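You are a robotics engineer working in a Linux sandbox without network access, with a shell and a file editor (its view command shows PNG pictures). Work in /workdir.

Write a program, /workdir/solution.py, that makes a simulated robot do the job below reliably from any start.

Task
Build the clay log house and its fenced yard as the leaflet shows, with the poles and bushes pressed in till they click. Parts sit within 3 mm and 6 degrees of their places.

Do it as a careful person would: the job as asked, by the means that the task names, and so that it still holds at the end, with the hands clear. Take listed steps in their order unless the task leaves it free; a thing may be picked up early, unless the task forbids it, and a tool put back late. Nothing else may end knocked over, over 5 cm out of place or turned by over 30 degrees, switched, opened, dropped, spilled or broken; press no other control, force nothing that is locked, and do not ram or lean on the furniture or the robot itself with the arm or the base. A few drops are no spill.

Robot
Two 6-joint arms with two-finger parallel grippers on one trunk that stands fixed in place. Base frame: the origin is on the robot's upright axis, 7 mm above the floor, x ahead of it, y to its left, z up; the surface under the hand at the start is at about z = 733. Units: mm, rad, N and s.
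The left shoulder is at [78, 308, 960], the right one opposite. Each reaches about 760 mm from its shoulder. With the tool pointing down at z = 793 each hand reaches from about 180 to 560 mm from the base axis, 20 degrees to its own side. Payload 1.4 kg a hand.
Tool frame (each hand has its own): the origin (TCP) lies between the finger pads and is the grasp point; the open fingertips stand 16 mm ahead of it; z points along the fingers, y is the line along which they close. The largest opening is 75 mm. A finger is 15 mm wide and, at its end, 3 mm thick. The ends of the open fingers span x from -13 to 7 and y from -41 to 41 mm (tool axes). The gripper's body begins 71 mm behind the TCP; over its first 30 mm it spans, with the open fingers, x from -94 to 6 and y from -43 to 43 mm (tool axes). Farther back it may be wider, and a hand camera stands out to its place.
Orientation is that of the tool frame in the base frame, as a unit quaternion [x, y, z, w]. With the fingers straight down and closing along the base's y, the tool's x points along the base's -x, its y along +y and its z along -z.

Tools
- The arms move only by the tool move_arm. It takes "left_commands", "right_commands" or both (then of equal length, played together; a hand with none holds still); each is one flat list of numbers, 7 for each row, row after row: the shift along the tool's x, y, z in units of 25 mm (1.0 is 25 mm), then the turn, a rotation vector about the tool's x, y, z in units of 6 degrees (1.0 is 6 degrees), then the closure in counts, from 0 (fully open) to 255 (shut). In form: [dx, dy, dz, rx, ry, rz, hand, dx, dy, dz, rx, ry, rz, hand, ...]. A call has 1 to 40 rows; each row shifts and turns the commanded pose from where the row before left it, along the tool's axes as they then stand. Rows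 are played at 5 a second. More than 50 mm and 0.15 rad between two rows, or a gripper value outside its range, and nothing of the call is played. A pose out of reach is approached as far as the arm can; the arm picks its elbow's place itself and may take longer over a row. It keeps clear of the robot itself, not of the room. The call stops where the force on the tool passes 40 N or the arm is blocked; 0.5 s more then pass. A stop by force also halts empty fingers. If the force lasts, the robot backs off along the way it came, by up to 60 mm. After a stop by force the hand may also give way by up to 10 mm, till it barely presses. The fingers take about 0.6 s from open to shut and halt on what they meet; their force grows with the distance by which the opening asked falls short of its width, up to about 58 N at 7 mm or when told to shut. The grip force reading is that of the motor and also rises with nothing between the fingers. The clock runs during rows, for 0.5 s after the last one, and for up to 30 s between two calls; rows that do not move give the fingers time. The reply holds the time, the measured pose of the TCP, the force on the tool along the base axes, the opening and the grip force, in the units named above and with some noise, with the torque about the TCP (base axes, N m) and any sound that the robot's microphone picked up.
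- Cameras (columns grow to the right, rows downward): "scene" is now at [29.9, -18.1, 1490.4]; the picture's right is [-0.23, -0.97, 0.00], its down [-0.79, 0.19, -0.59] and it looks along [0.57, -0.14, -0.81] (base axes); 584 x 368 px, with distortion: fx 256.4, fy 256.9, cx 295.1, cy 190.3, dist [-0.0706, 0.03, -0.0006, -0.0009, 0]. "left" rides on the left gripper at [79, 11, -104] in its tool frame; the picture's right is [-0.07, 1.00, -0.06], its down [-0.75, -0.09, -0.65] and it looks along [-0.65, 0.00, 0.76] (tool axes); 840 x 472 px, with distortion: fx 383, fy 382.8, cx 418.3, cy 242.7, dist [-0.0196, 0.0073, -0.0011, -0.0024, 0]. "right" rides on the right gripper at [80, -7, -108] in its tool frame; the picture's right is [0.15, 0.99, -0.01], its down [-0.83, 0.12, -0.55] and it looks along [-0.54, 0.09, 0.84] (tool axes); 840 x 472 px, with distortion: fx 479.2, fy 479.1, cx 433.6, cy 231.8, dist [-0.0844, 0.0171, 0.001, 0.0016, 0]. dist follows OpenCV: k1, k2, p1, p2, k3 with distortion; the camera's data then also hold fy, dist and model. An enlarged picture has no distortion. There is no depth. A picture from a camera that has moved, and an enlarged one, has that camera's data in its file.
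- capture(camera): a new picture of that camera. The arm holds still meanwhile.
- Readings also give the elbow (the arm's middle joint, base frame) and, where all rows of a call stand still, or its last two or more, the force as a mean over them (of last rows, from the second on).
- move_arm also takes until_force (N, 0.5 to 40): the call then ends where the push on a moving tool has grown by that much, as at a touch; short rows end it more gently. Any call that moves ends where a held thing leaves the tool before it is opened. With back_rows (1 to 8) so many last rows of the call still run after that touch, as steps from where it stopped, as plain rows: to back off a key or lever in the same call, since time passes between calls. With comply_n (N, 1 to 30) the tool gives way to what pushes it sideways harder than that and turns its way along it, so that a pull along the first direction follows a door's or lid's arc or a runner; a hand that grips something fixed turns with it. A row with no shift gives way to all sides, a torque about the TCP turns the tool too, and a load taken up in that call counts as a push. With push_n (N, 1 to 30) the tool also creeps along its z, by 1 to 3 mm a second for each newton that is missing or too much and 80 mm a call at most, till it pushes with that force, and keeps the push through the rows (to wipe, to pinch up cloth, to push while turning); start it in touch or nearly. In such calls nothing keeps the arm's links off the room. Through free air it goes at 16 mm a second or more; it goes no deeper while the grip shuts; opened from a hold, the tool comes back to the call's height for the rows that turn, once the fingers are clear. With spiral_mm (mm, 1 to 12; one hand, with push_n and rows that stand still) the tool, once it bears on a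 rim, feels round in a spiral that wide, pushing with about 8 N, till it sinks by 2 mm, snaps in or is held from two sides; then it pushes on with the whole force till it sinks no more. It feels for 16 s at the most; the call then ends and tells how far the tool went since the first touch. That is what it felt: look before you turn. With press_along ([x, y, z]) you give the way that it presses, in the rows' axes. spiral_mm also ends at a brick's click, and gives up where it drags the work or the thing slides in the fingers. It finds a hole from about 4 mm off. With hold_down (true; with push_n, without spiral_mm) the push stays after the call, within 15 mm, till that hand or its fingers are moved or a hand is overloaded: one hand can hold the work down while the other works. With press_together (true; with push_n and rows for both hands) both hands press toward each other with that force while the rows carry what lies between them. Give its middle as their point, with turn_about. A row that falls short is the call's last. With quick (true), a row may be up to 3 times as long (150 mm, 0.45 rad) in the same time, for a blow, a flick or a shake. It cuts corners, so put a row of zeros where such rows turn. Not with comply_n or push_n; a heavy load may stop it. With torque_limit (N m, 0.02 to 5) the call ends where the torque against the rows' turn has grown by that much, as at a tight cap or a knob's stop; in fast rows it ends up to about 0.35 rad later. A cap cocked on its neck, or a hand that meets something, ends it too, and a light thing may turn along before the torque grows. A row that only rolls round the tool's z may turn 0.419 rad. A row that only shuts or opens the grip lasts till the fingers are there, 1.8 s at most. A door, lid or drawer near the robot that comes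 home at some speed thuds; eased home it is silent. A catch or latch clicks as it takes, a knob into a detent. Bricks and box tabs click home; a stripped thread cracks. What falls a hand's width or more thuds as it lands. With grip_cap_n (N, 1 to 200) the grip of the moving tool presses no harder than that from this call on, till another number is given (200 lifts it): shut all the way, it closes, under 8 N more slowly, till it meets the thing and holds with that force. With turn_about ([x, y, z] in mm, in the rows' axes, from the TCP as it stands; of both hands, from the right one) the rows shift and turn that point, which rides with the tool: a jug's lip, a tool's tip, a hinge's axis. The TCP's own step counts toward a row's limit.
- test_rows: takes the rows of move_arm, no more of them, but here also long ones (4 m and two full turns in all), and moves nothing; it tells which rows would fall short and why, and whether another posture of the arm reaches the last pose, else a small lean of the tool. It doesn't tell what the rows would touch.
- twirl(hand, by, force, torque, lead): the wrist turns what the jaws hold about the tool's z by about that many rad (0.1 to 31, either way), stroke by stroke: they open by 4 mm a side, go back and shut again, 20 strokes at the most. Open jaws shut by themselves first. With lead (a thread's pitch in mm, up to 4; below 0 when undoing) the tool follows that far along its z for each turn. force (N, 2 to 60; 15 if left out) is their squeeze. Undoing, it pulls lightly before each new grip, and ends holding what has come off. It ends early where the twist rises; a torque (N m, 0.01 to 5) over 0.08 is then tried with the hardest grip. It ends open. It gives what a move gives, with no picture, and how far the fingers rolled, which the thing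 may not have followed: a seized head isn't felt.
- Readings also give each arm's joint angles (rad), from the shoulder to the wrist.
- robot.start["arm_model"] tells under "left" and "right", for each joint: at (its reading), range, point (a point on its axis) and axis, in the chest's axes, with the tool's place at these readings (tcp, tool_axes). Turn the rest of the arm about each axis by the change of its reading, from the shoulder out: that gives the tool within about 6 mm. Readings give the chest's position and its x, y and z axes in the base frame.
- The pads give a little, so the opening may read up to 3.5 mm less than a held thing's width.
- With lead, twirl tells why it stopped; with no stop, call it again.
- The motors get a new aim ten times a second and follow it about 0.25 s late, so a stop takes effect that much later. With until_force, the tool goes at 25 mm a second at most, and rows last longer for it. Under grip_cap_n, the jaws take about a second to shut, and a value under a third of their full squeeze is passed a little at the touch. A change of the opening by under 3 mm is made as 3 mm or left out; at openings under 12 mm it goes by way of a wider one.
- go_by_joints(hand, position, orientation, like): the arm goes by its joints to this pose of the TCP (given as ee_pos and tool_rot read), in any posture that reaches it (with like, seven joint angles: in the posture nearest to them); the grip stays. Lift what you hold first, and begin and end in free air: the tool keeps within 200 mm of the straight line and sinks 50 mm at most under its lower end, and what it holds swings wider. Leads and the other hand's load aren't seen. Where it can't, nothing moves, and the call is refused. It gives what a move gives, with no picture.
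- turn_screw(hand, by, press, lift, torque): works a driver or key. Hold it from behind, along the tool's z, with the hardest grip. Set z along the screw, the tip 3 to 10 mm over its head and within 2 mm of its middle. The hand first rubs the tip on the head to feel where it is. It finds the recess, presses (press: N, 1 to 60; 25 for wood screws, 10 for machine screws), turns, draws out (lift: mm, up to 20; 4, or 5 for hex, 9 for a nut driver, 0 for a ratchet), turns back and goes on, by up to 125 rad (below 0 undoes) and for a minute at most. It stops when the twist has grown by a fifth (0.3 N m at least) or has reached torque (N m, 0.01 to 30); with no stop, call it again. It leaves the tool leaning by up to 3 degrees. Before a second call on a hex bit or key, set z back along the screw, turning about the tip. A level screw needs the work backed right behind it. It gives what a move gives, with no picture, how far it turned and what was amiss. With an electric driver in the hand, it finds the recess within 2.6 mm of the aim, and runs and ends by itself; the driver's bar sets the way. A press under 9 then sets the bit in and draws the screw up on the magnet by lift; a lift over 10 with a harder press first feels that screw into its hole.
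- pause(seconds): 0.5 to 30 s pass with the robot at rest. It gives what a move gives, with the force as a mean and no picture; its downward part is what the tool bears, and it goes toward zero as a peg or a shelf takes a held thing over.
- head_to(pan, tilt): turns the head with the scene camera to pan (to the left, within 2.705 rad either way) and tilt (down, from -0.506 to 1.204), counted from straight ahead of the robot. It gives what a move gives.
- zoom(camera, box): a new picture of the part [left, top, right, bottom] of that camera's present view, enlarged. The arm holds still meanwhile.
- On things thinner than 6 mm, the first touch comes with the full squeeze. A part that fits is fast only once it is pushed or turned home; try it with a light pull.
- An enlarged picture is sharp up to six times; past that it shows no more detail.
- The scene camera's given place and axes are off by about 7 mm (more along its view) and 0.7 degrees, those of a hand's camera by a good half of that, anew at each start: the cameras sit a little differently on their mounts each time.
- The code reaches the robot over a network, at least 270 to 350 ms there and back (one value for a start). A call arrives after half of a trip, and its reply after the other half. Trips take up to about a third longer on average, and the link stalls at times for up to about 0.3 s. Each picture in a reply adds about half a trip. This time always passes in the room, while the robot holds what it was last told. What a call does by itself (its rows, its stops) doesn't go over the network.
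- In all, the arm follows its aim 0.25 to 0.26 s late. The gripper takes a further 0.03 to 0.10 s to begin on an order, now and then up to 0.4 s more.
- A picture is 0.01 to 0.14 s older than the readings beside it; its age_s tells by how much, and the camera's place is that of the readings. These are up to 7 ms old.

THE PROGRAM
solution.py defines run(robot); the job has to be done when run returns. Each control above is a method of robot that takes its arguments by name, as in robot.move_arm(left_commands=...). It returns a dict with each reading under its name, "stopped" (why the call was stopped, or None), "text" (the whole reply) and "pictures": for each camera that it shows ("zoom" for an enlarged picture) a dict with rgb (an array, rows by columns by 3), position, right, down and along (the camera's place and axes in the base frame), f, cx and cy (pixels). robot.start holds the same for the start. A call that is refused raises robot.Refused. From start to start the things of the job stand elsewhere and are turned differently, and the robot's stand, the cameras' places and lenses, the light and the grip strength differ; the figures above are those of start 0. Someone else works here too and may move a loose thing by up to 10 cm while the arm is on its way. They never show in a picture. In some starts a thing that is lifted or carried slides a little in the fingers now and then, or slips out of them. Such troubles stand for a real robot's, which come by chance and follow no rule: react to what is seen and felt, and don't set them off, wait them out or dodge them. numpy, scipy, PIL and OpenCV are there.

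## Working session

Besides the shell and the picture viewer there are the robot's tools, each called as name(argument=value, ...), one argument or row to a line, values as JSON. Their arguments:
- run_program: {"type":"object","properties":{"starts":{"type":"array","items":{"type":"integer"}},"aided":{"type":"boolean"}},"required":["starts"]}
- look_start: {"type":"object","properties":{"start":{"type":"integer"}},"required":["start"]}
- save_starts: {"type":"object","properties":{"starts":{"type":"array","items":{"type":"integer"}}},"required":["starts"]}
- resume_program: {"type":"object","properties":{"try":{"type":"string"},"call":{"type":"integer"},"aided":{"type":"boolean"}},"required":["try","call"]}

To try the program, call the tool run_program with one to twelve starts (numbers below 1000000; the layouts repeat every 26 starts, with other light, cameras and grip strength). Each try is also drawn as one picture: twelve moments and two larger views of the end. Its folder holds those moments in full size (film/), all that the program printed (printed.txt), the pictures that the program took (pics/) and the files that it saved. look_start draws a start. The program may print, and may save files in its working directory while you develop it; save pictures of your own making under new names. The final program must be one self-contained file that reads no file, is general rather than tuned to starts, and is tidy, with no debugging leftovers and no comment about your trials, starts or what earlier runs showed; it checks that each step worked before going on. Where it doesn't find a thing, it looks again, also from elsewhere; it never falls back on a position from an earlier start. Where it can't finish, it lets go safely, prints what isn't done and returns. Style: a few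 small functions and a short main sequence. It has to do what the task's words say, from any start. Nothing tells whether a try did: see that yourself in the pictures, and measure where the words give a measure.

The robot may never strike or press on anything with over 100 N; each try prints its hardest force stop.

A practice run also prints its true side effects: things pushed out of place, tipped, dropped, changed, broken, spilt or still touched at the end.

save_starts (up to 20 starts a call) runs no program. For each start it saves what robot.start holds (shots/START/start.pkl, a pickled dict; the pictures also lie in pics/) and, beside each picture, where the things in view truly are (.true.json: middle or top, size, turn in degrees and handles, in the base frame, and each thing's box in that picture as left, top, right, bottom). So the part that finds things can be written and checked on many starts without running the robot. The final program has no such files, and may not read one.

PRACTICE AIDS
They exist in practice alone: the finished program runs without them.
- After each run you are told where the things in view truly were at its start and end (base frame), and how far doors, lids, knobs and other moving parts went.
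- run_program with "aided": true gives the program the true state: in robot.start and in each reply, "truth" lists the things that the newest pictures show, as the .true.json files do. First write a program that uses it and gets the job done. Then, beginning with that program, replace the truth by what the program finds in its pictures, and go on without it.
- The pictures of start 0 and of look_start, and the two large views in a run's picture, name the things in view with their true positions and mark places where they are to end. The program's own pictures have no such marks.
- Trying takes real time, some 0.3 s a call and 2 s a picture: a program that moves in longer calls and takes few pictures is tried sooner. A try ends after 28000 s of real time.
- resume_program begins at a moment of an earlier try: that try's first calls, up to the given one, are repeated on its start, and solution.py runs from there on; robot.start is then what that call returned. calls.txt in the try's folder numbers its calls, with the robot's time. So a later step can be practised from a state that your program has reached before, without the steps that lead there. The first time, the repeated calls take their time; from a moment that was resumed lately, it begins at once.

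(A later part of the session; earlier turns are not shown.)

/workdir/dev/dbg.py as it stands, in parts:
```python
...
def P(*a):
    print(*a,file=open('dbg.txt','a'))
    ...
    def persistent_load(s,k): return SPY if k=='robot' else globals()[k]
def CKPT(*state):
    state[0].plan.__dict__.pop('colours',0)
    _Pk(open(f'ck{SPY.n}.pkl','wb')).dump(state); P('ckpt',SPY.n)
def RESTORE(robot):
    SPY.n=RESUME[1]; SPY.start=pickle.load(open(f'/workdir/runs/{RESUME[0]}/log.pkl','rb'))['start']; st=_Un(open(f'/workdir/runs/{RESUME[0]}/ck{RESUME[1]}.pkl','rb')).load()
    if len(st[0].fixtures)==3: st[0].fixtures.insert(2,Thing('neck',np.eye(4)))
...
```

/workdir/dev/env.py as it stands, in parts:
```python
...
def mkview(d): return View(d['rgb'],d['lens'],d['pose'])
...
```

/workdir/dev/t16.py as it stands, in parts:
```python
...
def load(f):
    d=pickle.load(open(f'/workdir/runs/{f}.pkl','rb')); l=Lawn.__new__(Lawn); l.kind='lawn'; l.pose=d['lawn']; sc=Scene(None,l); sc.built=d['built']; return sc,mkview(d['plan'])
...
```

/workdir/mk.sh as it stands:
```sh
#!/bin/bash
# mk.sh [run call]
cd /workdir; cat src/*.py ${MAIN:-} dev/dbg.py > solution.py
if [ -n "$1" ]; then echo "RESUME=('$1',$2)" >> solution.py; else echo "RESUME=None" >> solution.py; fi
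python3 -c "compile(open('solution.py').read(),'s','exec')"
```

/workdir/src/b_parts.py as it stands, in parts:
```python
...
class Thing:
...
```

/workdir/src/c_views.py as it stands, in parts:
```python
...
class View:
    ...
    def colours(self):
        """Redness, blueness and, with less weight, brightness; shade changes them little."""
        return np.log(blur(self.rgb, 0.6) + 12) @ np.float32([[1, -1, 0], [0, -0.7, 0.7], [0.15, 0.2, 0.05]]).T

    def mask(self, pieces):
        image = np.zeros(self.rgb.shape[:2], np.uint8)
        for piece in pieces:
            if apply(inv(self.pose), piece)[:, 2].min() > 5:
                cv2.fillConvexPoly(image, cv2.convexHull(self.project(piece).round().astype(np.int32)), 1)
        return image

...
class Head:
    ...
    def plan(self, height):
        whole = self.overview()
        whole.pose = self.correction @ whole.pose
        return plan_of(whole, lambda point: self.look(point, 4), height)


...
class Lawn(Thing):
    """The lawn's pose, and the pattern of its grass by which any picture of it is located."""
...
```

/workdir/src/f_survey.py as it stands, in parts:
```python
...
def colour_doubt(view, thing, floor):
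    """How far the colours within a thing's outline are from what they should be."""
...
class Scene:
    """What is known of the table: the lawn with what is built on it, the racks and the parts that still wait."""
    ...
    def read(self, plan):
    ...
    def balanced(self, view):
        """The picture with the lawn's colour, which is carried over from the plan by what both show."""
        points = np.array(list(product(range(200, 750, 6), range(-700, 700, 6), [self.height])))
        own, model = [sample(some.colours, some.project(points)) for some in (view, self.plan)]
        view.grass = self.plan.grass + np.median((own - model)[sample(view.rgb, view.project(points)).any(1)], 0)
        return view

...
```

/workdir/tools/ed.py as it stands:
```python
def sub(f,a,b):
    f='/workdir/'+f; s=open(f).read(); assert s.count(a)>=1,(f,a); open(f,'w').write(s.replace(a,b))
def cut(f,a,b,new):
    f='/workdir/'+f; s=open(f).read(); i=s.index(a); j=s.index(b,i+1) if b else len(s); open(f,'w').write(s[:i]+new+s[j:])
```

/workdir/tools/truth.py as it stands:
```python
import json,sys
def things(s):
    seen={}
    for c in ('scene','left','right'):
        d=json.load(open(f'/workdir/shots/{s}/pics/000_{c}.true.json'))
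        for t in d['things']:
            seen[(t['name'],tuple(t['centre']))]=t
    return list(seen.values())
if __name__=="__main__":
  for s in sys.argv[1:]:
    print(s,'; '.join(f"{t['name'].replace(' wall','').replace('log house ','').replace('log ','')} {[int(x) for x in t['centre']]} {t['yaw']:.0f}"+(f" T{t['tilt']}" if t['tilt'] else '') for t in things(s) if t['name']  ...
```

```bash
cd /workdir && cat > dev/t23.py <<'E'
# colour doubt with the carried-over grass colour, on true finds
exec(open('/workdir/dev/env.py').read())
for run in sys.argv[1:]:
    d=pickle.load(open(sorted(glob.glob(f'/workdir/runs/{run}/s*.pkl'),key=os.path.getmtime)[1],'rb')); l=Lawn.__new__(Lawn); l.kind='lawn'; l.pose=d['lawn']; sc=Scene(None,[],l); plan=sc.plan=mkview(d['plan'])
    plan.grass=np.median(plan.colours[plan.mask(l.pieces)>0],0); out={}
    for f in sorted(glob.glob(f'/workdir/runs/{run}/o*.pkl'))[:80]:
        V,t=pickle.load(open(f,'rb')); th=Thing(t['kind'],t['pose'])
        for x in V:
            v=mkview(x); v.cover=x['cover']; a=colour_doubt(v,th,0); sc.balanced(v); out.setdefault(th.kind,[]).append(colour_doubt(v,th,0)-a)
    for k,v in out.items(): print(run,k,np.sort(v)[::-1][:8],len(v))
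E
python3 dev/t23.py 033_start2 033_start3 033_start5
```

```text
033_start2 roof half [0.6  0.57 0.57 0.57 0.57 0.57 0.56 0.56] 46
033_start2 beam [0. 0. 0. 0. 0. 0. 0. 0.] 8
033_start2 short fence [0. 0. 0. 0. 0. 0. 0. 0.] 14
033_start2 bush [0.2  0.09 0.04 0.   0.   0.   0.   0.  ] 13
033_start2 lower side wall [0. 0. 0. 0. 0. 0. 0. 0.] 16
033_start2 door [0.13 0.02 0.   0.   0.   0.  ] 6
033_start2 doorway wall [0.01 0.   0.   0.   0.   0.  ] 6
033_start2 plain end wall [0. 0. 0. 0. 0. 0. 0. 0.] 8
033_start2 long fence [0. 0. 0. 0. 0. 0. 0. 0.] 14
033_start2 pole [0.21 0.04 0.03 0.   0.   0.   0.   0.  ] 8
033_start2 window wall [0.03 0.02 0.   0.   0.   0.   0.   0.  ] 14
033_start2 gable [0.04 0.04 0.   0.   0.   0.   0.   0.  ] 16
033_start3 roof half [0.02 0.01 0.01 0.01 0.   0.   0.   0.  ] 17
033_start3 bush [0.08 0.   0.   0.   0.   0.   0.   0.  ] 14
033_start3 long fence [0.07 0.02 0.01 0.01 0.   0.   0.   0.  ] 14
033_start3 lower side wall [0. 0. 0. 0. 0. 0. 0. 0.] 12
033_start3 door [0.08 0.04 0.02 0.   0.   0.   0.   0.  ] 18
033_start3 doorway wall [0. 0. 0. 0. 0. 0.] 6
033_start3 plain end wall [0. 0. 0. 0. 0. 0.] 6
033_start3 short fence [0.04 0.03 0.02 0.02 0.02 0.   0.   0.  ] 12
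033_start3 pole [0.09 0.03 0.   0.   0.   0.   0.   0.  ] 10
033_start3 window wall [0. 0. 0. 0. 0. 0. 0. 0.] 12
033_start3 gable [0.14 0.12 0.12 0.   0.   0.   0.   0.  ] 16
033_start3 beam [0.06 0.02 0.   0.   0.   0.   0.   0.  ] 10
033_start5 lower side wall [0. 0. 0. 0. 0. 0. 0. 0.] 14
033_start5 plain end wall [0. 0. 0. 0. 0. 0. 0. 0.] 8
033_start5 roof half [0. 0.] 2
033_start5 door [0.05 0.01 0.   0.   0.   0.  ] 6
033_start5 doorway wall [0. 0. 0. 0. 0. 0.] 6
033_start5 short fence [0. 0. 0. 0. 0. 0. 0. 0.] 12
033_start5 long fence [0. 0. 0. 0. 0. 0. 0. 0.] 12
033_start5 bush [0.19 0.17 0.17 0.17 0.1  0.09 0.   0.  ] 10
```

```bash
cd /workdir && cat > /tmp/e.py <<'E'
exec(open('/workdir/tools/ed.py').read())
sub('dev/dbg.py',"def CKPT(*state):\n","T0=time.time(); LIMIT=3600\ndef CKPT(*state):\n")
sub('dev/dbg.py',"P('ckpt',SPY.n)\n","P('ckpt',SPY.n)\n    if time.time()-T0>LIMIT: raise SystemError('time limit')\n")
E
python3 /tmp/e.py; ./mk.sh
```

```text
(no output)
```

run_program(
  starts=[0,4,13],
  aided=true,
)

```text
start 0: the program crashed; ended at 1226 s after 777 calls; force stops 0; side effects: lh shrub1 is still touched; picture: runs/034_start0/film.png
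truly, at the start (base frame, mm): log house lawn middle [484.0, -78.0, 772.0], turned -102.0 degrees; lower side wall middle [561.0, -435.0, 756.0], turned -91.0 degrees; lower side wall middle [446.0, -298.0, 756.0], turned -91.0 degrees; doorway wall middle [464.0, 363.0, 751.0], turned 7.0 degrees; plain end wall middle [504.0, -299.0, 756.0], turned -91.0 degrees; window wall middle [445.0, -434.0, 752.0], turned -91.0 degrees; window wall middle [562.0, -299.0, 752.0], turned -91.0 degrees; log gable middle [387.0, -433.0, 770.0], turned -89.0 degrees; log gable middle [388.0, -297.0, 770.0], turned 89.0 degrees; plank door middle [520.0, 302.0, 755.0], turned -93.0 degrees; ridge beam middle [212.0, -451.0, 738.0], turned -20.0 degrees; roof half middle [451.0, 119.0, 778.0], turned -102.0 degrees; roof half middle [468.0, 266.0, 778.0], turned -97.0 degrees; long fence middle [511.0, 109.0, 759.0], turned -93.0 degrees; long fence middle [516.0, 214.0, 759.0], turned -93.0 degrees; short fence middle [565.0, 89.0, 759.0], turned -93.0 degrees
truly, at the end (base frame, mm): log house lawn middle [356.0, 28.0, 772.0], turned -102.0 degrees; lower side wall middle [401.0, 61.0, 769.0], turned -12.0 degrees; lower side wall middle [384.0, -20.0, 769.0], turned 168.0 degrees; doorway wall middle [360.0, 27.0, 769.0], turned -102.0 degrees; plain end wall middle [425.0, 13.0, 769.0], turned -102.0 degrees; window wall middle [445.0, -434.0, 752.0], turned -91.0 degrees; window wall middle [562.0, -299.0, 752.0], turned -91.0 degrees; log gable middle [387.0, -433.0, 770.0], turned -89.0 degrees; plank door middle [361.0, 28.0, 760.0], turned -102.0 degrees; ridge beam middle [212.0, -451.0, 738.0], turned -20.0 degrees; roof half middle [278.0, 388.0, 765.0], turned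 -89.0 degrees; roof half middle [289.0, 228.0, 765.0], turned -89.0 degrees; long fence middle [362.0, 111.0, 764.0], turned -12.0 degrees; long fence middle [327.0, -49.0, 764.0], turned -12.0 degrees; short fence middle [281.0, 88.0, 764.0], turned 78.0 degrees; short fence middle [263.0, 5.0, 764.0], turned -102.0 degrees
the held thing left the tool; looking again
the held thing left the tool; looking again
the held thing left the tool; looking again
the held thing left the tool; looking again
the held thing left the tool; looking again
the held thing left the tool; looking again
the right arm falls short; looking again
the right arm falls short; looking again
the right arm falls short; looking again
real s 1560 cpu 352
Traceback (most recent call last):
  File "solution.py", line 2264, in run
    try: _run(SPY)
         ~~~~^^^^^
  File "solution.py", line 2237, in run
    persist(scene, hands, place_part, kind, place)
    ~~~~~~~^^^^^^^^^^^^^^^^^^^^^^^^^^^^^^^^^^^^^^^
  File "solution.py", line 2210, in persist
    raise Trouble('giving up')
<run_path>.Trouble: giving up

start 4: the program crashed; ended at 776 s after 444 calls; force stops 0; side effects: lh door is still touched; picture: runs/034_start4/film.png
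truly, at the start (base frame, mm): log house lawn middle [540.0, 164.0, 775.0], turned 174.0 degrees; lower side wall middle [624.0, -200.0, 759.0], turned -92.0 degrees; lower side wall middle [511.0, -61.0, 759.0], turned -92.0 degrees; doorway wall middle [377.0, 403.0, 754.0], turned 88.0 degrees; plain end wall middle [569.0, -62.0, 759.0], turned -92.0 degrees; window wall middle [508.0, -197.0, 754.0], turned -92.0 degrees; window wall middle [627.0, -64.0, 754.0], turned -92.0 degrees; log gable middle [450.0, -195.0, 772.0], turned -92.0 degrees; log gable middle [453.0, -59.0, 772.0], turned -92.0 degrees; plank door middle [502.0, 554.0, 758.0], turned -95.0 degrees; ridge beam middle [297.0, -61.0, 741.0], turned -8.0 degrees; roof half middle [421.0, 384.0, 780.0], turned -97.0 degrees; roof half middle [433.0, 521.0, 780.0], turned -95.0 degrees; long fence middle [486.0, 362.0, 761.0], turned -95.0 degrees; long fence middle [495.0, 467.0, 761.0], turned -95.0 degrees; short fence middle [538.0, 341.0, 761.0], turned -95.0 degrees
truly, at the end (base frame, mm): log house lawn middle [372.0, 47.0, 775.0], turned 176.0 degrees; lower side wall middle [411.0, 6.0, 772.0], turned -94.0 degrees; lower side wall middle [328.0, 11.0, 772.0], turned -94.0 degrees; doorway wall middle [377.0, 403.0, 754.0], turned 88.0 degrees; plain end wall middle [445.0, -144.0, 759.0], turned -92.0 degrees; window wall middle [383.0, -278.0, 754.0], turned -91.0 degrees; window wall middle [503.0, -145.0, 754.0], turned -92.0 degrees; log gable middle [324.0, -294.0, 772.0], turned -92.0 degrees; log gable middle [329.0, -141.0, 772.0], turned -92.0 degrees; plank door middle [446.0, 241.0, 746.0], turned -177.0 degrees; ridge beam middle [256.0, -149.0, 741.0], turned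 39.0 degrees; roof half middle [417.0, 385.0, 780.0], turned -96.0 degrees; roof half middle [432.0, 521.0, 780.0], turned -95.0 degrees; long fence middle [486.0, 362.0, 761.0], turned -95.0 degrees; long fence middle [495.0, 467.0, 761.0], turned -95.0 degrees; short fence middle [538.0, 340.0, 761.0], turned -95.0 degrees
the fingers miss the beam; looking again
the beam cannot be laid aside
the held thing left the tool; looking again
the held thing left the tool; looking again
the fingers miss the door; looking again
the fingers miss the door; looking again
the fingers miss the door; looking again
real s 923 cpu 263
Traceback (most recent call last):
  File "solution.py", line 2264, in run
    try: _run(SPY)
         ~~~~^^^^^
  File "solution.py", line 2237, in run
    persist(scene, hands, place_part, kind, place)
    ~~~~~~~^^^^^^^^^^^^^^^^^^^^^^^^^^^^^^^^^^^^^^^
  File "solution.py", line 2210, in persist
    raise Trouble('giving up')
<run_path>.Trouble: giving up

start 13: the program crashed; ended at 792 s after 493 calls; force stops 0; side effects: none; picture: runs/034_start13/film.png
truly, at the start (base frame, mm): log house lawn middle [543.0, -115.0, 777.0], turned -130.0 degrees; lower side wall middle [651.0, 220.0, 761.0], turned 60.0 degrees; lower side wall middle [581.0, 103.0, 761.0], turned 59.0 degrees; doorway wall middle [531.0, 133.0, 761.0], turned -121.0 degrees; plain end wall middle [602.0, 250.0, 761.0], turned -121.0 degrees; window wall middle [552.0, 280.0, 757.0], turned -121.0 degrees; window wall middle [482.0, 163.0, 757.0], turned 59.0 degrees; log gable middle [701.0, 190.0, 775.0], turned 59.0 degrees; log gable middle [631.0, 73.0, 775.0], turned 59.0 degrees; plank door middle [422.0, -511.0, 760.0], turned 77.0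 degrees; ridge beam middle [332.0, -319.0, 756.0], turned 78.0 degrees; roof half middle [546.0, -348.0, 783.0], turned 74.0 degrees; roof half middle [527.0, -485.0, 776.0], turned 176.0 degrees; long fence middle [467.0, -323.0, 764.0], turned 77.0 degrees; long fence middle [443.0, -425.0, 764.0], turned 77.0 degrees; short fence middle [419.0, -294.0, 764.0], turned 77.0 degrees
truly, at the end (base frame, mm): log house lawn middle [345.0, -4.0, 777.0], turned -136.0 degrees; lower side wall middle [341.0, -60.0, 774.0], turned 134.0 degrees; lower side wall middle [402.0, -2.0, 774.0], turned -46.0 degrees; doorway wall middle [390.0, 198.0, 761.0], turned -126.0 degrees; plain end wall middle [474.0, 315.0, 761.0], turned -126.0 degrees; window wall middle [427.0, 348.0, 757.0], turned -126.0 degrees; window wall middle [348.0, 238.0, 757.0], turned 54.0 degrees; log gable middle [570.0, 249.0, 775.0], turned 54.0 degrees; log gable middle [492.0, 141.0, 775.0], turned 54.0 degrees; plank door middle [388.0, -427.0, 754.0], turned -165.0 degrees; ridge beam middle [305.0, -316.0, 757.0], turned 78.0 degrees; roof half middle [550.0, -185.0, 770.0], turned 151.0 degrees; roof half middle [293.0, -587.0, 770.0], turned -179.0 degrees; long fence middle [441.0, -321.0, 764.0], turned 76.0 degrees; long fence middle [415.0, -423.0, 764.0], turned 76.0 degrees; short fence middle [393.0, -291.0, 764.0], turned 76.0 degrees
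the held thing left the tool; looking again
the lower side wall cannot be laid aside
the fingers miss the lower side wall; looking again
the held thing left the tool; looking again
no door can be brought to its place; looking again
no door can be brought to its place; looking again
no door can be brought to its place; looking again
real s 992 cpu 303
Traceback (most recent call last):
  File "solution.py", line 2264, in run
    try: _run(SPY)
         ~~~~^^^^^
  File "solution.py", line 2237, in run
    persist(scene, hands, place_part, kind, place)
    ~~~~~~~^^^^^^^^^^^^^^^^^^^^^^^^^^^^^^^^^^^^^^^
  File "solution.py", line 2210, in persist
    raise Trouble('giving up')
<run_path>.Trouble: giving up
```

```bash
cd /workdir && cat > tools/d.sh <<'E'
# d.sh RUN [fromcall] [tocall]
grep -vE "\]  (lawn|trim|rack) |arrangement \[\]|^cal|^ -?[0-9]" /workdir/runs/$1/dbg.txt | awk -v a=${2:-0} -v b=${3:-99999} '/^\[/{n=substr($1,2)+0} n>=a&&n<=b' | grep -vE "loose .* False 0\.[3-9]" | sed -E 's/ +/ /g; s/\[ /[/g; s/ [0-9]+s\]/]/; s/\. / /g' | cut -c1-${W:-190}
E
chmod +x tools/d.sh; tools/d.sh 034_start0 60
```

```text
[63] loose bush False 0.24 [333.3 -233.9 749 ]
[63] surveyed; missing [] wall [476 -9.1]
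ckpt 63
[63] arrangement [('yard rack', array([-50, 70])), ('lawn', array([-132., 113.]))]
[63] ===== aside doorway wall
[69] located #1 doorway wall 0.69 [-2.7 3.8 0.2 -0.1 -0.5 -0.4] 0.34 0.69 0.69 0.69 true[6.4 -4.1 -0.6] yaw -0 tilt 0/0
[72] gripped [-0.9 -1.5 0.6 -0.2 0.1 0.1] 9.8
[80] ===== drag yard rack [-50 70] left long fence [-50 70.]
[84] located #2 long fence 0.6 [1.1 2.5 -2.9 0 -0.1 -0.4] 0.50 0.61 0.61 0.61 true[-1.1 -5.1 3.4] yaw -1 tilt 0/1
[90] gripped [1.1 -0.7 -0.7 -0.3 -0.2 0.1] 5.6
[95] hauled [-50 70.] [-50.7 71.2 -1 0.6 0.1 0.6] [2.4, -2.6, 0.8]
[101] arrangement [('lawn', array([-132., 113.]))]
[101] ===== drag lawn [-131.6 112.7] right dowel [-131.6 112.7]
[106] gripped [0.3 0.9 -2.2 0.1 -0.2 0.1] 3.6
[114] hauled [-131.6 112.7] [-136.6 117.3 0.1 1.2 1.6 0.2] [10.3, -3.9, 1.0]
[134] loose bush False 0.19 [333.2 -234 749.2]
[134] surveyed; missing [] wall [476 -9.1]
ckpt 134
[134] ===== lower side wall
[139] located #3 lower side wall 0.78 [-2.2 1.5 -0.3 -1.3 0.1 0.4] 0.78 0.78 0.78 0.78 true[1.4 -0.8 0.5] yaw -1 tilt 0/2
[142] gripped [-0.7 1.3 0.7 0.2 0.1 0 ] 9.8
[143] fetched lower side wall right 0.36
[146] DROPPED lower side wall 0.5 [425.9 -118.5 853.3]
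[146] TROUBLE Trouble('the held thing left the tool') _dropping < place_part | 
ckpt 146
[156] sought #4 lower side wall 0.64 [423 -118.2 738.1 87.9 -32.5 -31 ] true[2.1 1.9 1 ] yaw -0 tilt 90/92
[171] loose bush False 0.22 [333.5 -234.1 748.7]
[171] surveyed; missing [] wall [476 -9.1]
[175] located #5 lower side wall 0.77 [-3.1 1.3 -0.4 -0.1 0.3 0.8] 0.77 0.77 0.77 0.77 true[2.4 -0.2 0.6] yaw -1 tilt 0/1
[181] gripped [0.3 -0.1 -2 0.2 -0 -0.1] 10.0
[182] fetched lower side wall right 0.64
[186] located #6 lower side wall 0.7 [1.5 0.2 -0.2 0 0.6 -0.5] 0.71 0.06 0.71 0.47 true[-0.3 0.3 0.7] yaw 0 tilt 2/1
[190] landed [0.1 -0.4 -5.5 -0.1 0.4 -0.1] [0.4, 1.2, -0.1]
[192] pushed 5 [2.5 -0.1 -2.1 0.1 -0.4 -0.1] [3.3, 3.8, 10.1] []
[198] located #7 lower side wall 0.67 [0.4 0.4 -0.1 -0.8 -0.1 0 ] 0.67 0.67 0.67 0.67 true[0.3 0.7 0.1] yaw -0 tilt 0/1
ckpt 198
[198] ===== lower side wall
[205] located #8 lower side wall 0.62 [-1.6 -0.7 0.3 -0.2 0.3 -0.7] 0.62 0.62 0.63 0.62 true[3.5 2.6 0.7] yaw -1 tilt 90/92
[212] gripped [-0.1 -0.3 2.3 -0.3 0 -0.2] 35.4
[213] ===== pass right [430 0 970 6.6 49.8 157.9]
[219] located #9 lower side wall 0.69 [0.6 -0.1 -0.5 -1.4 0.5 0.5] 0.69 0.69 0.69 0.68 true[-1.6 2.1 -1.1] yaw 0 tilt 35/35
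[222] gripped [-0.2 -0.4 1.1 -0.1 0.1 -0.1] 9.8
[227] fetched lower side wall left 0.23
[231] located #10 lower side wall 0.69 [-0.4 0.3 -2.4 0.5 0.3 -0.3] 0.69 0.70 0.70 0.70 true[0.3 0.1 -0 ] yaw 0 tilt 0/1
[235] landed [0.2 -0.2 -7.5 -0.3 0.1 -0 ] [0.7, -0.7, 0.5]
[237] pushed 5 [1.7 -0.1 -1.5 -0.3 -0.1 -0.1] [0.3, -0.6, 4.5] []
[243] located #11 lower side wall 0.67 [0.3 -0.2 0.1 0.8 0.2 -0.2] 0.68 0.67 0.67 0.67 true[0 0.6 -0.1] yaw 0 tilt 0/1
ckpt 243
[243] ===== door
[250] located #12 roof half 0.44 [6.1 -3.3 -4.1 -1.1 -3.7 2.7] 0.06 0.46 0.47 0.47 true[-3.3 4.2 2.9] yaw -1 tilt 0/2
[255] located #13 door 0.62 [4.8 3.6 -2.9 -0.2 -0.6 -0.8] 0.16 0.61 0.28 0.64 true[-3.9 -5.1 2 ] yaw 1 tilt 0/1
[262] gripped [1.7 0.4 -0.6 -0.2 -0.3 -0 ] 11.2
[263] fetched roof half left 3.86
[277] located #14 door 0.66 [-0.8 -0 1 0.7 -0.2 0 ] 0.66 0.25 0.35 0.30 true[-3.1 -5 1 ] yaw 1 tilt 0/1
[283] gripped [1.4 -0.9 -0.4 0.1 -0.2 -0 ] 5.0
[284] fetched door left 0.08
[289] DROPPED door 0.79 [392.9 99.5 843.3]
[289] TROUBLE Trouble('the held thing left the tool') _dropping < place_part | 
ckpt 289
[299] sought #15 door 0.59 [390.4 93.9 757.9 2.3 -0.6 -140.6] true[-2 1.1 1.3] yaw 2 tilt 0/2
[314] loose bush False 0.23 [333.5 -233.9 748.8]
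[314] surveyed; missing [] wall [476 -9.1]
[320] located #16 door 0.68 [-0.6 -1.3 -0 -0.8 -0.7 1.1] 0.68 0.68 0.68 0.68 true[-1.3 2.3 1.4] yaw 1 tilt 0/1
[324] gripped [-0.2 0.3 -0.9 0 0.1 0.1] 5.0
[325] fetched door left 0.06
[331] located #17 door 0.55 [-1.2 -0.4 0.6 0 -0.3 0.2] 0.55 0.29 0.53 0.38 true[-0.7 0.4 -1.4] yaw -0 tilt 12/13
[335] landed [-0.7 0 -0.1 0.3 0.1 -0 ] [0.5, 1.5, 6.9]
[337] pushed 5 [0.5 0.5 0.5 0 -0 -0 ] [-0.1, 1.4, 7.8] []
[343] located #18 door 0.63 [0.3 0.4 -0.7 0.7 0.2 -0.1] 0.63 0.50 0.48 0.45 true[-0.3 -0.3 0.7] yaw 0 tilt 0/1
ckpt 343
[343] ===== doorway wall
[350] located #19 doorway wall 0.59 [3.9 3.6 -6.8 -1.3 0.8 -0.2] 0.01 0.63 0.67 0.67 true[-4 -4.7 6.1] yaw 1 tilt 0/2
[353] gripped [-1.7 -0.8 -1.1 -0.1 0.7 -0 ] 10.0
[354] fetched doorway wall left 0.28
[360] located #20 doorway wall 0.68 [-0.1 -0.3 4.3 -0 -1.7 -0.4] 0.70 0.70 0.69 0.69 true[-0.2 -0.3 0.2] yaw -0 tilt 1/1
[364] landed [0.2 -0 -8 0 -0.1 0.1] [-0.1, 0.0, 1.5]
[366] pushed 5 [0.2 -1.2 -1 -0.1 0.1 -0 ] [-0.1, -0.1, 7.2] []
[372] located #21 doorway wall 0.48 [-0.1 -0.8 -0.1 -0.3 -0.1 -0.1] 0.48 0.48 0.48 0.48 true[1.3 0 0.1] yaw 0 tilt 0/0
ckpt 372
[372] ===== plain end wall
[377] located #22 plain end wall 0.77 [-0.7 0.9 -0.7 -1.4 0.7 0.1] 0.77 0.77 0.77 0.77 true[-0.8 -0.1 0.9] yaw -1 tilt 0/2
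[382] gripped [-1.9 -0.8 -1.1 -0.1 0.2 -0.2] 10.0
[383] fetched plain end wall right 0.47
[386] DROPPED plain end wall 0.13 [493.2 -267.2 843.3]
[386] TROUBLE Trouble('the held thing left the tool') _dropping < place_part | 
ckpt 386
[396] sought #23 plain end wall 0.78 [502.2 -258.1 743.7 -0.2 0.7 86.9] true[1.5 1 2.6] yaw 0 tilt 0/1
[411] loose bush False 0.22 [333.3 -234 749 ]
[411] surveyed; missing [] wall [476 -9.1]
[415] located #24 plain end wall 0.75 [2.8 3.4 2.5 2.2 -0 0.2] 0.77 0.77 0.77 0.77 true[-1.2 -1.9 0.2] yaw 0 tilt 0/3
[419] gripped [-0.8 -0.7 -0.2 -0.3 0.1 0 ] 10.0
[420] fetched plain end wall right 0.52
[424] located #25 plain end wall 0.7 [1.4 0.5 -0.9 0.8 -0.5 0.1] 0.71 0.06 0.71 0.27 true[-0.5 -0.4 0.3] yaw 0 tilt 2/2
[428] landed [0.2 0.3 -4.7 -0.1 -0.2 0.2] [0.2, 0.4, 1.5]
[430] pushed 5 [-0.6 0.8 -1 0.1 0.3 0 ] [1.2, 1.9, 4.5] []
[436] located #26 plain end wall 0.48 [-0.4 1 0.5 1.2 -0.1 0.2] 0.49 0.43 0.49 0.49 true[-0.8 -0.4 -0.4] yaw -0 tilt 0/1
ckpt 436
[436] ===== short fence
[443] located #27 short fence 0.59 [1.7 2 -1.8 -0.3 -0.1 -0.7] 0.41 0.59 0.59 0.59 true[-79.5 -3.8 2.4] yaw 0 tilt 0/0
[449] gripped [0.9 0.9 -2.9 0.1 -0.2 0.2] 5.8
[450] fetched short fence left 0.02
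[453] DROPPED short fence 0.31 [454.4 191.7 853.3]
[453] TROUBLE Trouble('the held thing left the tool') _dropping < place_part | 
ckpt 453
[463] sought #28 short fence 0.55 [451.4 189.4 755.4 0.7 -0.5 83.8] true[-27.4 -80.2 -7 ] yaw 3 tilt 0/1
[478] loose bush False 0.21 [333.4 -234 748.9]
[478] surveyed; missing [] wall [476 -9.1]
[484] located #29 short fence 0.58 [0.5 1.6 -2 -0 0.2 -0.3] 0.41 0.58 0.58 0.58 true[-1.6 -2.2 2.4] yaw -0 tilt 0/0
[493] gripped [0.3 0.2 -3 -0 0.1 0.1] 5.6
[494] fetched short fence left 0.02
[500] located #30 short fence 0.62 [2.9 -0.3 -0.5 0.3 0.2 -0 ] 0.63 0.62 0.63 0.62 true[0.3 0.3 0.5] yaw -0 tilt 1/1
[504] landed [-1.3 0.9 -7.8 0.2 0.3 0.2] [0.2, -0.8, 1.8]
[505] pushed 5 [-1.4 0.5 -0.3 0.1 0.5 0.1] [-1.5, 0.8, 4.6] []
[511] located #31 short fence 0.58 [0 0 0.6 -0.3 0.5 -0.4] 0.58 0.58 0.58 0.58 true[0.8 0.3 0.9] yaw 0 tilt 0/1
ckpt 511
[511] ===== short fence
[518] located #32 roof half 0.37 [3.1 -1.6 -0.3 -0.8 0.7 -0.7] 0.32 0.36 0.37 0.36 true[-5 1.4 -1.6] yaw 0 tilt 0/1
[521] gripped [-0.3 0.3 0.2 0 0.3 0 ] 11.2
[522] fetched roof half left 3.41
[535] located #33 short fence 0.52 [-0.5 -0.1 -1.6 0 0.2 0.3] 0.50 0.51 0.52 0.52 true[-119.1 149.8 -0.5] yaw -7 tilt 0/1
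[539] gripped [-0.7 0.8 -0.2 0.2 0.1 0.2] 5.6
[540] fetched short fence left 3.76
[546] located #34 short fence 0.59 [-2.5 0.2 -2 -0.2 0.4 -0.4] 0.59 0.56 0.59 0.59 true[91.7 1.3 -39 ] yaw 1 tilt 0/1
[550] landed [-0 0.5 -8.1 0.4 0.1 0.1] [-0.5, -0.6, 1.8]
[551] pushed 5 [-0.3 0.8 -0.1 0.2 0 -0 ] [0.6, -1.9, 5.6] []
[557] located #35 short fence 0.58 [0.6 -0.5 0.6 -0.1 -0.3 -0 ] 0.58 0.58 0.57 0.57 true[84.6 0.1 0.5] yaw 0 tilt 0/0
ckpt 557
[557] ===== long fence
[564] located #36 long fence 0.64 [0.8 2.4 -1.7 -0.3 -0.4 -0.3] 0.44 0.64 0.64 0.64 true[-1.2 -2.7 2.2] yaw -0 tilt 0/1
[567] gripped [-0.6 1.3 -0.5 -0.1 -0.3 0.1] 5.4
[568] fetched long fence left 0.05
[571] DROPPED long fence 0.99 [357.8 112.6 843.3]
[571] TROUBLE Trouble('the held thing left the tool') _dropping < place_part | 
ckpt 571
[581] sought #37 long fence 0.49 [368.3 108.1 751 -0.2 -2.3 167.1] true[-2.2 -1.2 1.7] yaw 0 tilt 0/2
[596] loose bush False 0.22 [333.4 -234 748.8]
[596] surveyed; missing [] wall [476 -9.1]
[600] located #38 long fence 0.61 [0.2 -0.5 -0.3 0.2 0.2 0 ] 0.61 0.60 0.61 0.60 true[-2.4 -0.7 2 ] yaw 0 tilt 0/1
[603] gripped [-0.2 -0.5 0.3 -0.1 0.2 0 ] 5.4
[604] fetched long fence left 0.28
[608] located #39 long fence 0.6 [-0.7 0.1 -0.8 -0.1 -0.2 0.1] 0.60 0.60 0.60 0.60 true[-0.5 0.6 0.8] yaw -0 tilt 1/1
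[612] landed [-0.4 0.5 -7.8 -0.1 0.1 -0.4] [-0.4, -0.2, 1.6]
[613] pushed 5 [-0.1 0.1 0.1 -0.3 0.1 -0.1] [-1.5, 0.2, 5.2] []
[619] located #40 long fence 0.6 [-0.3 0 0.7 -0.6 -0.1 -0.1] 0.61 0.60 0.60 0.60 true[-0.5 0.4 0.8] yaw 0 tilt 0/1
ckpt 619
[619] ===== long fence
[626] located #41 long fence 0.63 [2.5 2.8 -1.4 -0.1 -0.2 -0 ] 0.47 0.64 0.64 0.64 true[-3.4 -3.4 2 ] yaw -0 tilt 0/1
[629] gripped [0.2 -0.4 -0.1 0.1 0 0 ] 5.4
[630] fetched long fence left 0.13
[636] located #42 long fence 0.57 [0.8 0.2 -1 0.1 -0.1 0.1] 0.57 0.58 0.57 0.57 true[0.3 0.1 0.2] yaw -0 tilt 0/1
[640] landed [0.1 0.8 -7.6 0 -0.1 0 ] [0.2, -0.1, 3.5]
[641] pushed 5 [0.3 0.2 0.2 -0.1 0 0 ] [-1.4, 1.6, 2.7] []
[647] located #43 long fence 0.59 [-0.1 0.6 0.8 0.1 -0.5 0.2] 0.59 0.59 0.59 0.59 true[0.4 -0.2 0.7] yaw -0 tilt 0/1
ckpt 647
[647] ===== bush
[654] located #44 bush 0.3 [-2.4 3.7 -3.7 20 -3.3 0 ] 0.52 0.50 
[658] gripped [-1.2 -0.4 -0.6 -0 0.2 0 ] 21.4
[659] fetched bush right 4.74
[662] DROPPED bush 0.36 [277.4 -118.5 843.3]
[662] TROUBLE Trouble('the held thing left the tool') _dropping < place_part | 
ckpt 662
[672] sought #45 bush 0 [266.8 -119 744.8 7.1 35.4 12.3] 
[674] sought #46 bush 0.0 [277 -129.7 758.8 -0.1 179.5 0.7] 
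[689] loose bush False 0.21 [333.2 -233.9 749.3]
[689] surveyed; missing [] wall [476 -9.1]
[693] located #47 bush 0.3 [8 0.9 17 -8.8 -135.9 -0 ] 0.38 0.44 
[697] gripped [0.4 -0.5 0.9 0 0.1 0 ] 20.8
[698] fetched bush right 3.6
[709] located #48 bush 0.3 [1 -2.4 0.5 1.8 -0.2 -0 ] 0.47 0.47 
[712] gripped [-0.8 0.2 1 -0.1 0.1 -0 ] 20.8
[713] fetched bush right 2.59
[717] located #49 bush 0.3 [-0.2 0.3 -1.1 1.2 -0.6 0 ] 0.43 
[722] landed [-0.4 1.3 -6.6 -0.1 0.2 0.3] [-1.1, 0.0, 2.8]
[723] pushed 10 [-1.7 1.6 -1.1 0 0.3 0.2] [1.6, 2.3, 8.1] []
[724] TROUBLE Stuck('the right arm falls short') heed < play < slide < press < insert < _dropping < place_part | 
ckpt 724
[741] loose bush False 0.21 [333.6 -234.1 748.6]
[741] surveyed; missing [] wall [476 -9.1]
[741] fetched bush right 0.27
[743] located #50 bush 0.3 [-0.1 -0.1 0.1 0.4 -0 -0 ] 0.43 
[748] landed [0.1 0.9 -5.3 -0.2 0.2 0.1] [-0.6, 0.4, 1.7]
[749] pushed 10 [-1.8 1.3 -1.5 0 0.3 0.3] [0.8, 1.5, 9.0] []
[750] TROUBLE Stuck('the right arm falls short') heed < play < slide < press < insert < _dropping < place_part | 
ckpt 750
[767] loose bush False 0.2 [333.4 -234 749 ]
[767] surveyed; missing [] wall [476 -9.1]
[767] fetched bush right 0.27
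[769] located #51 bush 0.3 [-0.3 0 0.2 -0.1 -0.1 0 ] 0.45 
[774] landed [0.2 0.8 -7.2 0.1 -0.1 0.1] [-0.3, 0.5, 3.5]
[775] pushed 10 [-1.6 1.1 -1.4 0.1 0.3 0.1] [-0.7, -0.3, 8.6] []
[776] TROUBLE Stuck('the right arm falls short') heed < play < slide < press < insert < _dropping < place_part | 
ckpt 776
```

```bash
cd /workdir && ls && wc -l src/*.py && cat mk.sh && cat dev/drops.txt; cat dev/dbg.py
```

```text
dev
mk.sh
pics
runs
shots
solution.py
src
start0
tools
v
    85 src/a_geometry.py
   174 src/b_parts.py
   250 src/c_views.py
   154 src/d_outlines.py
   275 src/e_arm.py
   231 src/f_survey.py
   362 src/g_plans.py
   272 src/h_hands.py
   129 src/i_fitting.py
   139 src/j_boards.py
   168 src/k_main.py
  2239 total
#!/bin/bash
# mk.sh [run call]
cd /workdir; cat src/*.py ${MAIN:-} dev/dbg.py > solution.py
if [ -n "$1" ]; then echo "RESUME=('$1',$2)" >> solution.py; else echo "RESUME=None" >> solution.py; fi
python3 -c "compile(open('solution.py').read(),'s','exec')"
lower side wall:0.1 0.8
door:0.1 0.9
plain end wall:0 0.8
short fence:0.1 1
long fence:0.1 1
bush:0.1 1
pole:0.1 1
window wall:0 0.8
gable:0 0.8
beam:0 0.7
roof half:0 0.8

# ---- development hooks
import pickle, time, traceback
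np.set_printoptions(precision=2, suppress=True, linewidth=200)
LOG=[]; REPLIES=[]
def P(*a):
    print(*a,file=open('dbg.txt','a'))
class Spy:
    def __init__(s,robot): s.r=robot; s.start=robot.start; s.Refused=robot.Refused; s.n=0; s.t=0
    def __getattr__(s,name):
        def call(**kw):
            r=getattr(s.r,name)(**kw); s.n+=1; s.t=r.get('time_s',s.t)
            REPLIES.append((name,kw,{k:({c:{a:b for a,b in p.items() if a!='rgb'} for c,p in v.items()} if k=='pictures' else v) for k,v in r.items()}))
            return r
        return call
_ls=least_squares
def least_squares(f,x,**kw):
    r=_ls(f,x,**kw)
    if len(x)==34 and kw['loss']=='cauchy': P('cal',r.x,'res',np.sort(abs(f(r.x)))[-4:])
    return r
_run=run
def run(robot):
    global SPY
    SPY=Spy(robot); t0=time.time()
    try: _run(SPY)
    finally:
        pickle.dump(dict(start=dict(SPY.start),replies=REPLIES,log=LOG),open('log.pkl','wb')); print('real s',round(time.time()-t0),'cpu',round(time.process_time()))
import os
NPIC=[0]
def SOUND(r): return [l for l in r['text'].split('\n') if 'heard' in l]
def DBG(tag,*a):
    if a and isinstance(a[0],list) and a[0] and isinstance(a[0][0],View):
        views,thing=a[:2]; a=(thing.kind,)+a[2:]; NPIC[0]+=1; ims=[]
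        for v in views:
            im=np.ascontiguousarray(v.rgb[...,::-1]); im[cv2.morphologyEx(v.cover,cv2.MORPH_GRADIENT,np.ones((2,2)))>0]=(255,0,255)
            for p in v.project(outline(v,thing.kind,thing.pose,3/v.scale(thing.pose[:3,3]))[0]).round().astype(int):
                if 0<=p[1]<im.shape[0] and 0<=p[0]<im.shape[1]: im[p[1],p[0]]=(255,255,0)
            ims.append(im)
        cv2.imwrite(f'o{NPIC[0]:03d}.jpg',np.hstack(ims),[cv2.IMWRITE_JPEG_QUALITY,93])
        pickle.dump(([dict(rgb=v.rgb,lens=v.lens,pose=v.pose,cover=v.cover) for v in views],thing.__dict__),open(f'o{NPIC[0]:03d}.pkl','wb')); tag+=f' #{NPIC[0]}'
    P(f'[{SPY.n} {SPY.t:.0f}s]',tag,*[np.round(x,1) if isinstance(x,np.ndarray) else round(x,2) if isinstance(x,float) else x for x in a])
class _Pk(pickle.Pickler):
    def persistent_id(s,o):
        if isinstance(o,Spy): return 'robot'
        if isinstance(o,type) and globals().get(o.__name__) is o and o.__module__==Spy.__module__: return o.__name__
class _Un(pickle.Unpickler):
    def persistent_load(s,k): return SPY if k=='robot' else globals()[k]
T0=time.time(); LIMIT=3600
def CKPT(*state):
    state[0].plan.__dict__.pop('colours',0)
    _Pk(open(f'ck{SPY.n}.pkl','wb')).dump(state); P('ckpt',SPY.n)
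    if time.time()-T0>LIMIT: raise SystemError('time limit')
def RESTORE(robot):
    SPY.n=RESUME[1]; SPY.start=pickle.load(open(f'/workdir/runs/{RESUME[0]}/log.pkl','rb'))['start']; st=_Un(open(f'/workdir/runs/{RESUME[0]}/ck{RESUME[1]}.pkl','rb')).load()
    if len(st[0].fixtures)==3: st[0].fixtures.insert(2,Thing('neck',np.eye(4)))
    st[0].hands=st[1]; st[0].__dict__.setdefault('latest',None); st[0].__dict__.setdefault('phantoms',[])
    return st
KINDS={'log gable':'gable','plank door':'door','ridge beam':'beam','corner pole':'pole','rose bush':'bush'}
STATE={}
def TRUE(thing):
    """truth minus estimate, in the part's axes"""
    sc=STATE.get('scene'); lawn=part=None
    pts=np.vstack(pieces_of(thing.kind,np.eye(4))); c=apply(thing.pose,(pts.max(0)+pts.min(0))/2)
    for n,kw,r in REPLIES[::-1]:
        lawn=next((t for t in r.get('truth') or [] if 'lawn' in t['name']),None)
        if lawn: break
    if not lawn or not sc: return ''
    W=sc.lawn.pose@inv(shift(*np.array(lawn['centre'])-[0,0,21])@turn('z',lawn['yaw']))
    o=[(apply(W,t['centre'])-c,t) for t in REPLIES[-1][2].get('truth') or [] if KINDS.get(t['name'],t['name'])==thing.kind]
    if not o: return ''
    d,t=min(o,key=lambda e:norm(e[0])); yaw=(t['yaw']+heading(W[:,0])-heading(thing.pose[:,0])+45)%90-45
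    return f"true{np.round(d@thing.pose[:3,:3],1)} yaw {yaw:.0f} tilt {t['tilt']}/{np.degrees(np.arccos(min(1,thing.pose[2,2]))):.0f}"
def LOCATED(views,part,spread,floor,found,score,options):
    DBG('located',views,found,score,untwist(inv(part.pose)@found.pose),' '.join(f'{s:.2f}' for s,_ in options),TRUE(found))
    pickle.dump((part.pose,spread,floor),open(f'g{NPIC[0]:03d}.pkl','wb'))
def TROUBLE(t):
    DBG('TROUBLE',repr(t),' < '.join(f.name for f in traceback.extract_tb(t.__traceback__)[:0:-1]),'|',REPLIES[-1][2]['text'][:300].replace('\n',' / ') if REPLIES[-1][2].get('stopped') else '')
def SURVEYED(sc):
    STATE['scene']=sc; v=sc.plan; im=np.ascontiguousarray(v.rgb[...,::-1])
    for t in sc.parts+sc.racks:
        for p in v.project(outline(v,t.kind,t.pose,2.5)[0]).round().astype(int):
            if 0<=p[1]<im.shape[0] and 0<=p[0]<im.shape[1]: im[p[1],p[0]]=(255,255,0)
    cv2.imwrite(f's{SPY.n}.jpg',im); DBG('surveyed; missing',sc.missing,'wall',untwist(sc.fixtures[-1].pose)[[1,5]])
    pickle.dump(dict(plan=dict(rgb=v.rgb,lens=v.lens,pose=v.pose),lawn=sc.lawn.pose,built=sc.built),open(f's{SPY.n}.pkl','wb'))
TRIES=4
def SOUGHT(hand,views,part,fallen,score,found):
    sc=hand.scene; f=found or fallen
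    DBG('sought',[hand.screened(v,f,part) for v in views],f,score,untwist(f.pose),TRUE(f))
    pickle.dump(dict(part=part.pose,fallen=fallen.pose,things=[t.__dict__ if t is not sc.lawn else dict(kind='lawn',pose=t.pose) for t in sc.things if t is not part]),open(f'k{NPIC[0]:03d}.pkl','wb'))
_LOC=LOCATED
def LOCATED(*a):
    if not any(f.name=='seek' for f in traceback.extract_stack()): _LOC(*a)
# deliberate drops
DROPS=os.path.exists('/workdir/dev/drops.txt') and dict(l.strip().split(':') for l in open('/workdir/dev/drops.txt') if ':' in l) or {}
_ins=Fitting.insert
def _dropping(self):
    h=self.hand; sc=h.scene; done=sc.__dict__.setdefault('dropped',[])
    if self.kind in DROPS and self.kind not in done:
        done.append(self.kind); rs=np.random.RandomState(int(abs(h.pose[0,3])*100)); lo,hi=map(float,DROPS[self.kind].split())
        goal=h.holding(shift(z=ENTRIES[self.kind][0]+30)@self.seat); f=rs.uniform(lo,hi); mid=nudged(h.pose,f*difference(goal,h.pose)); mid[2,3]=max(mid[2,3],sc.height+110)
        while h.room(h.inverse(mid),Obstacles(sc.things),h.other.bulk())<15 and mid[2,3]<1000: mid[2,3]+=10
        h.travel(mid); h.opening=h.width+10; h.play([h.aim]); h.opening=0; h.play([h.aim]); DBG('DROPPED',self.kind,f,mid[:3,3])
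        raise Trouble('the held thing left the tool')
    return _ins(self)
Fitting.insert=_dropping
```

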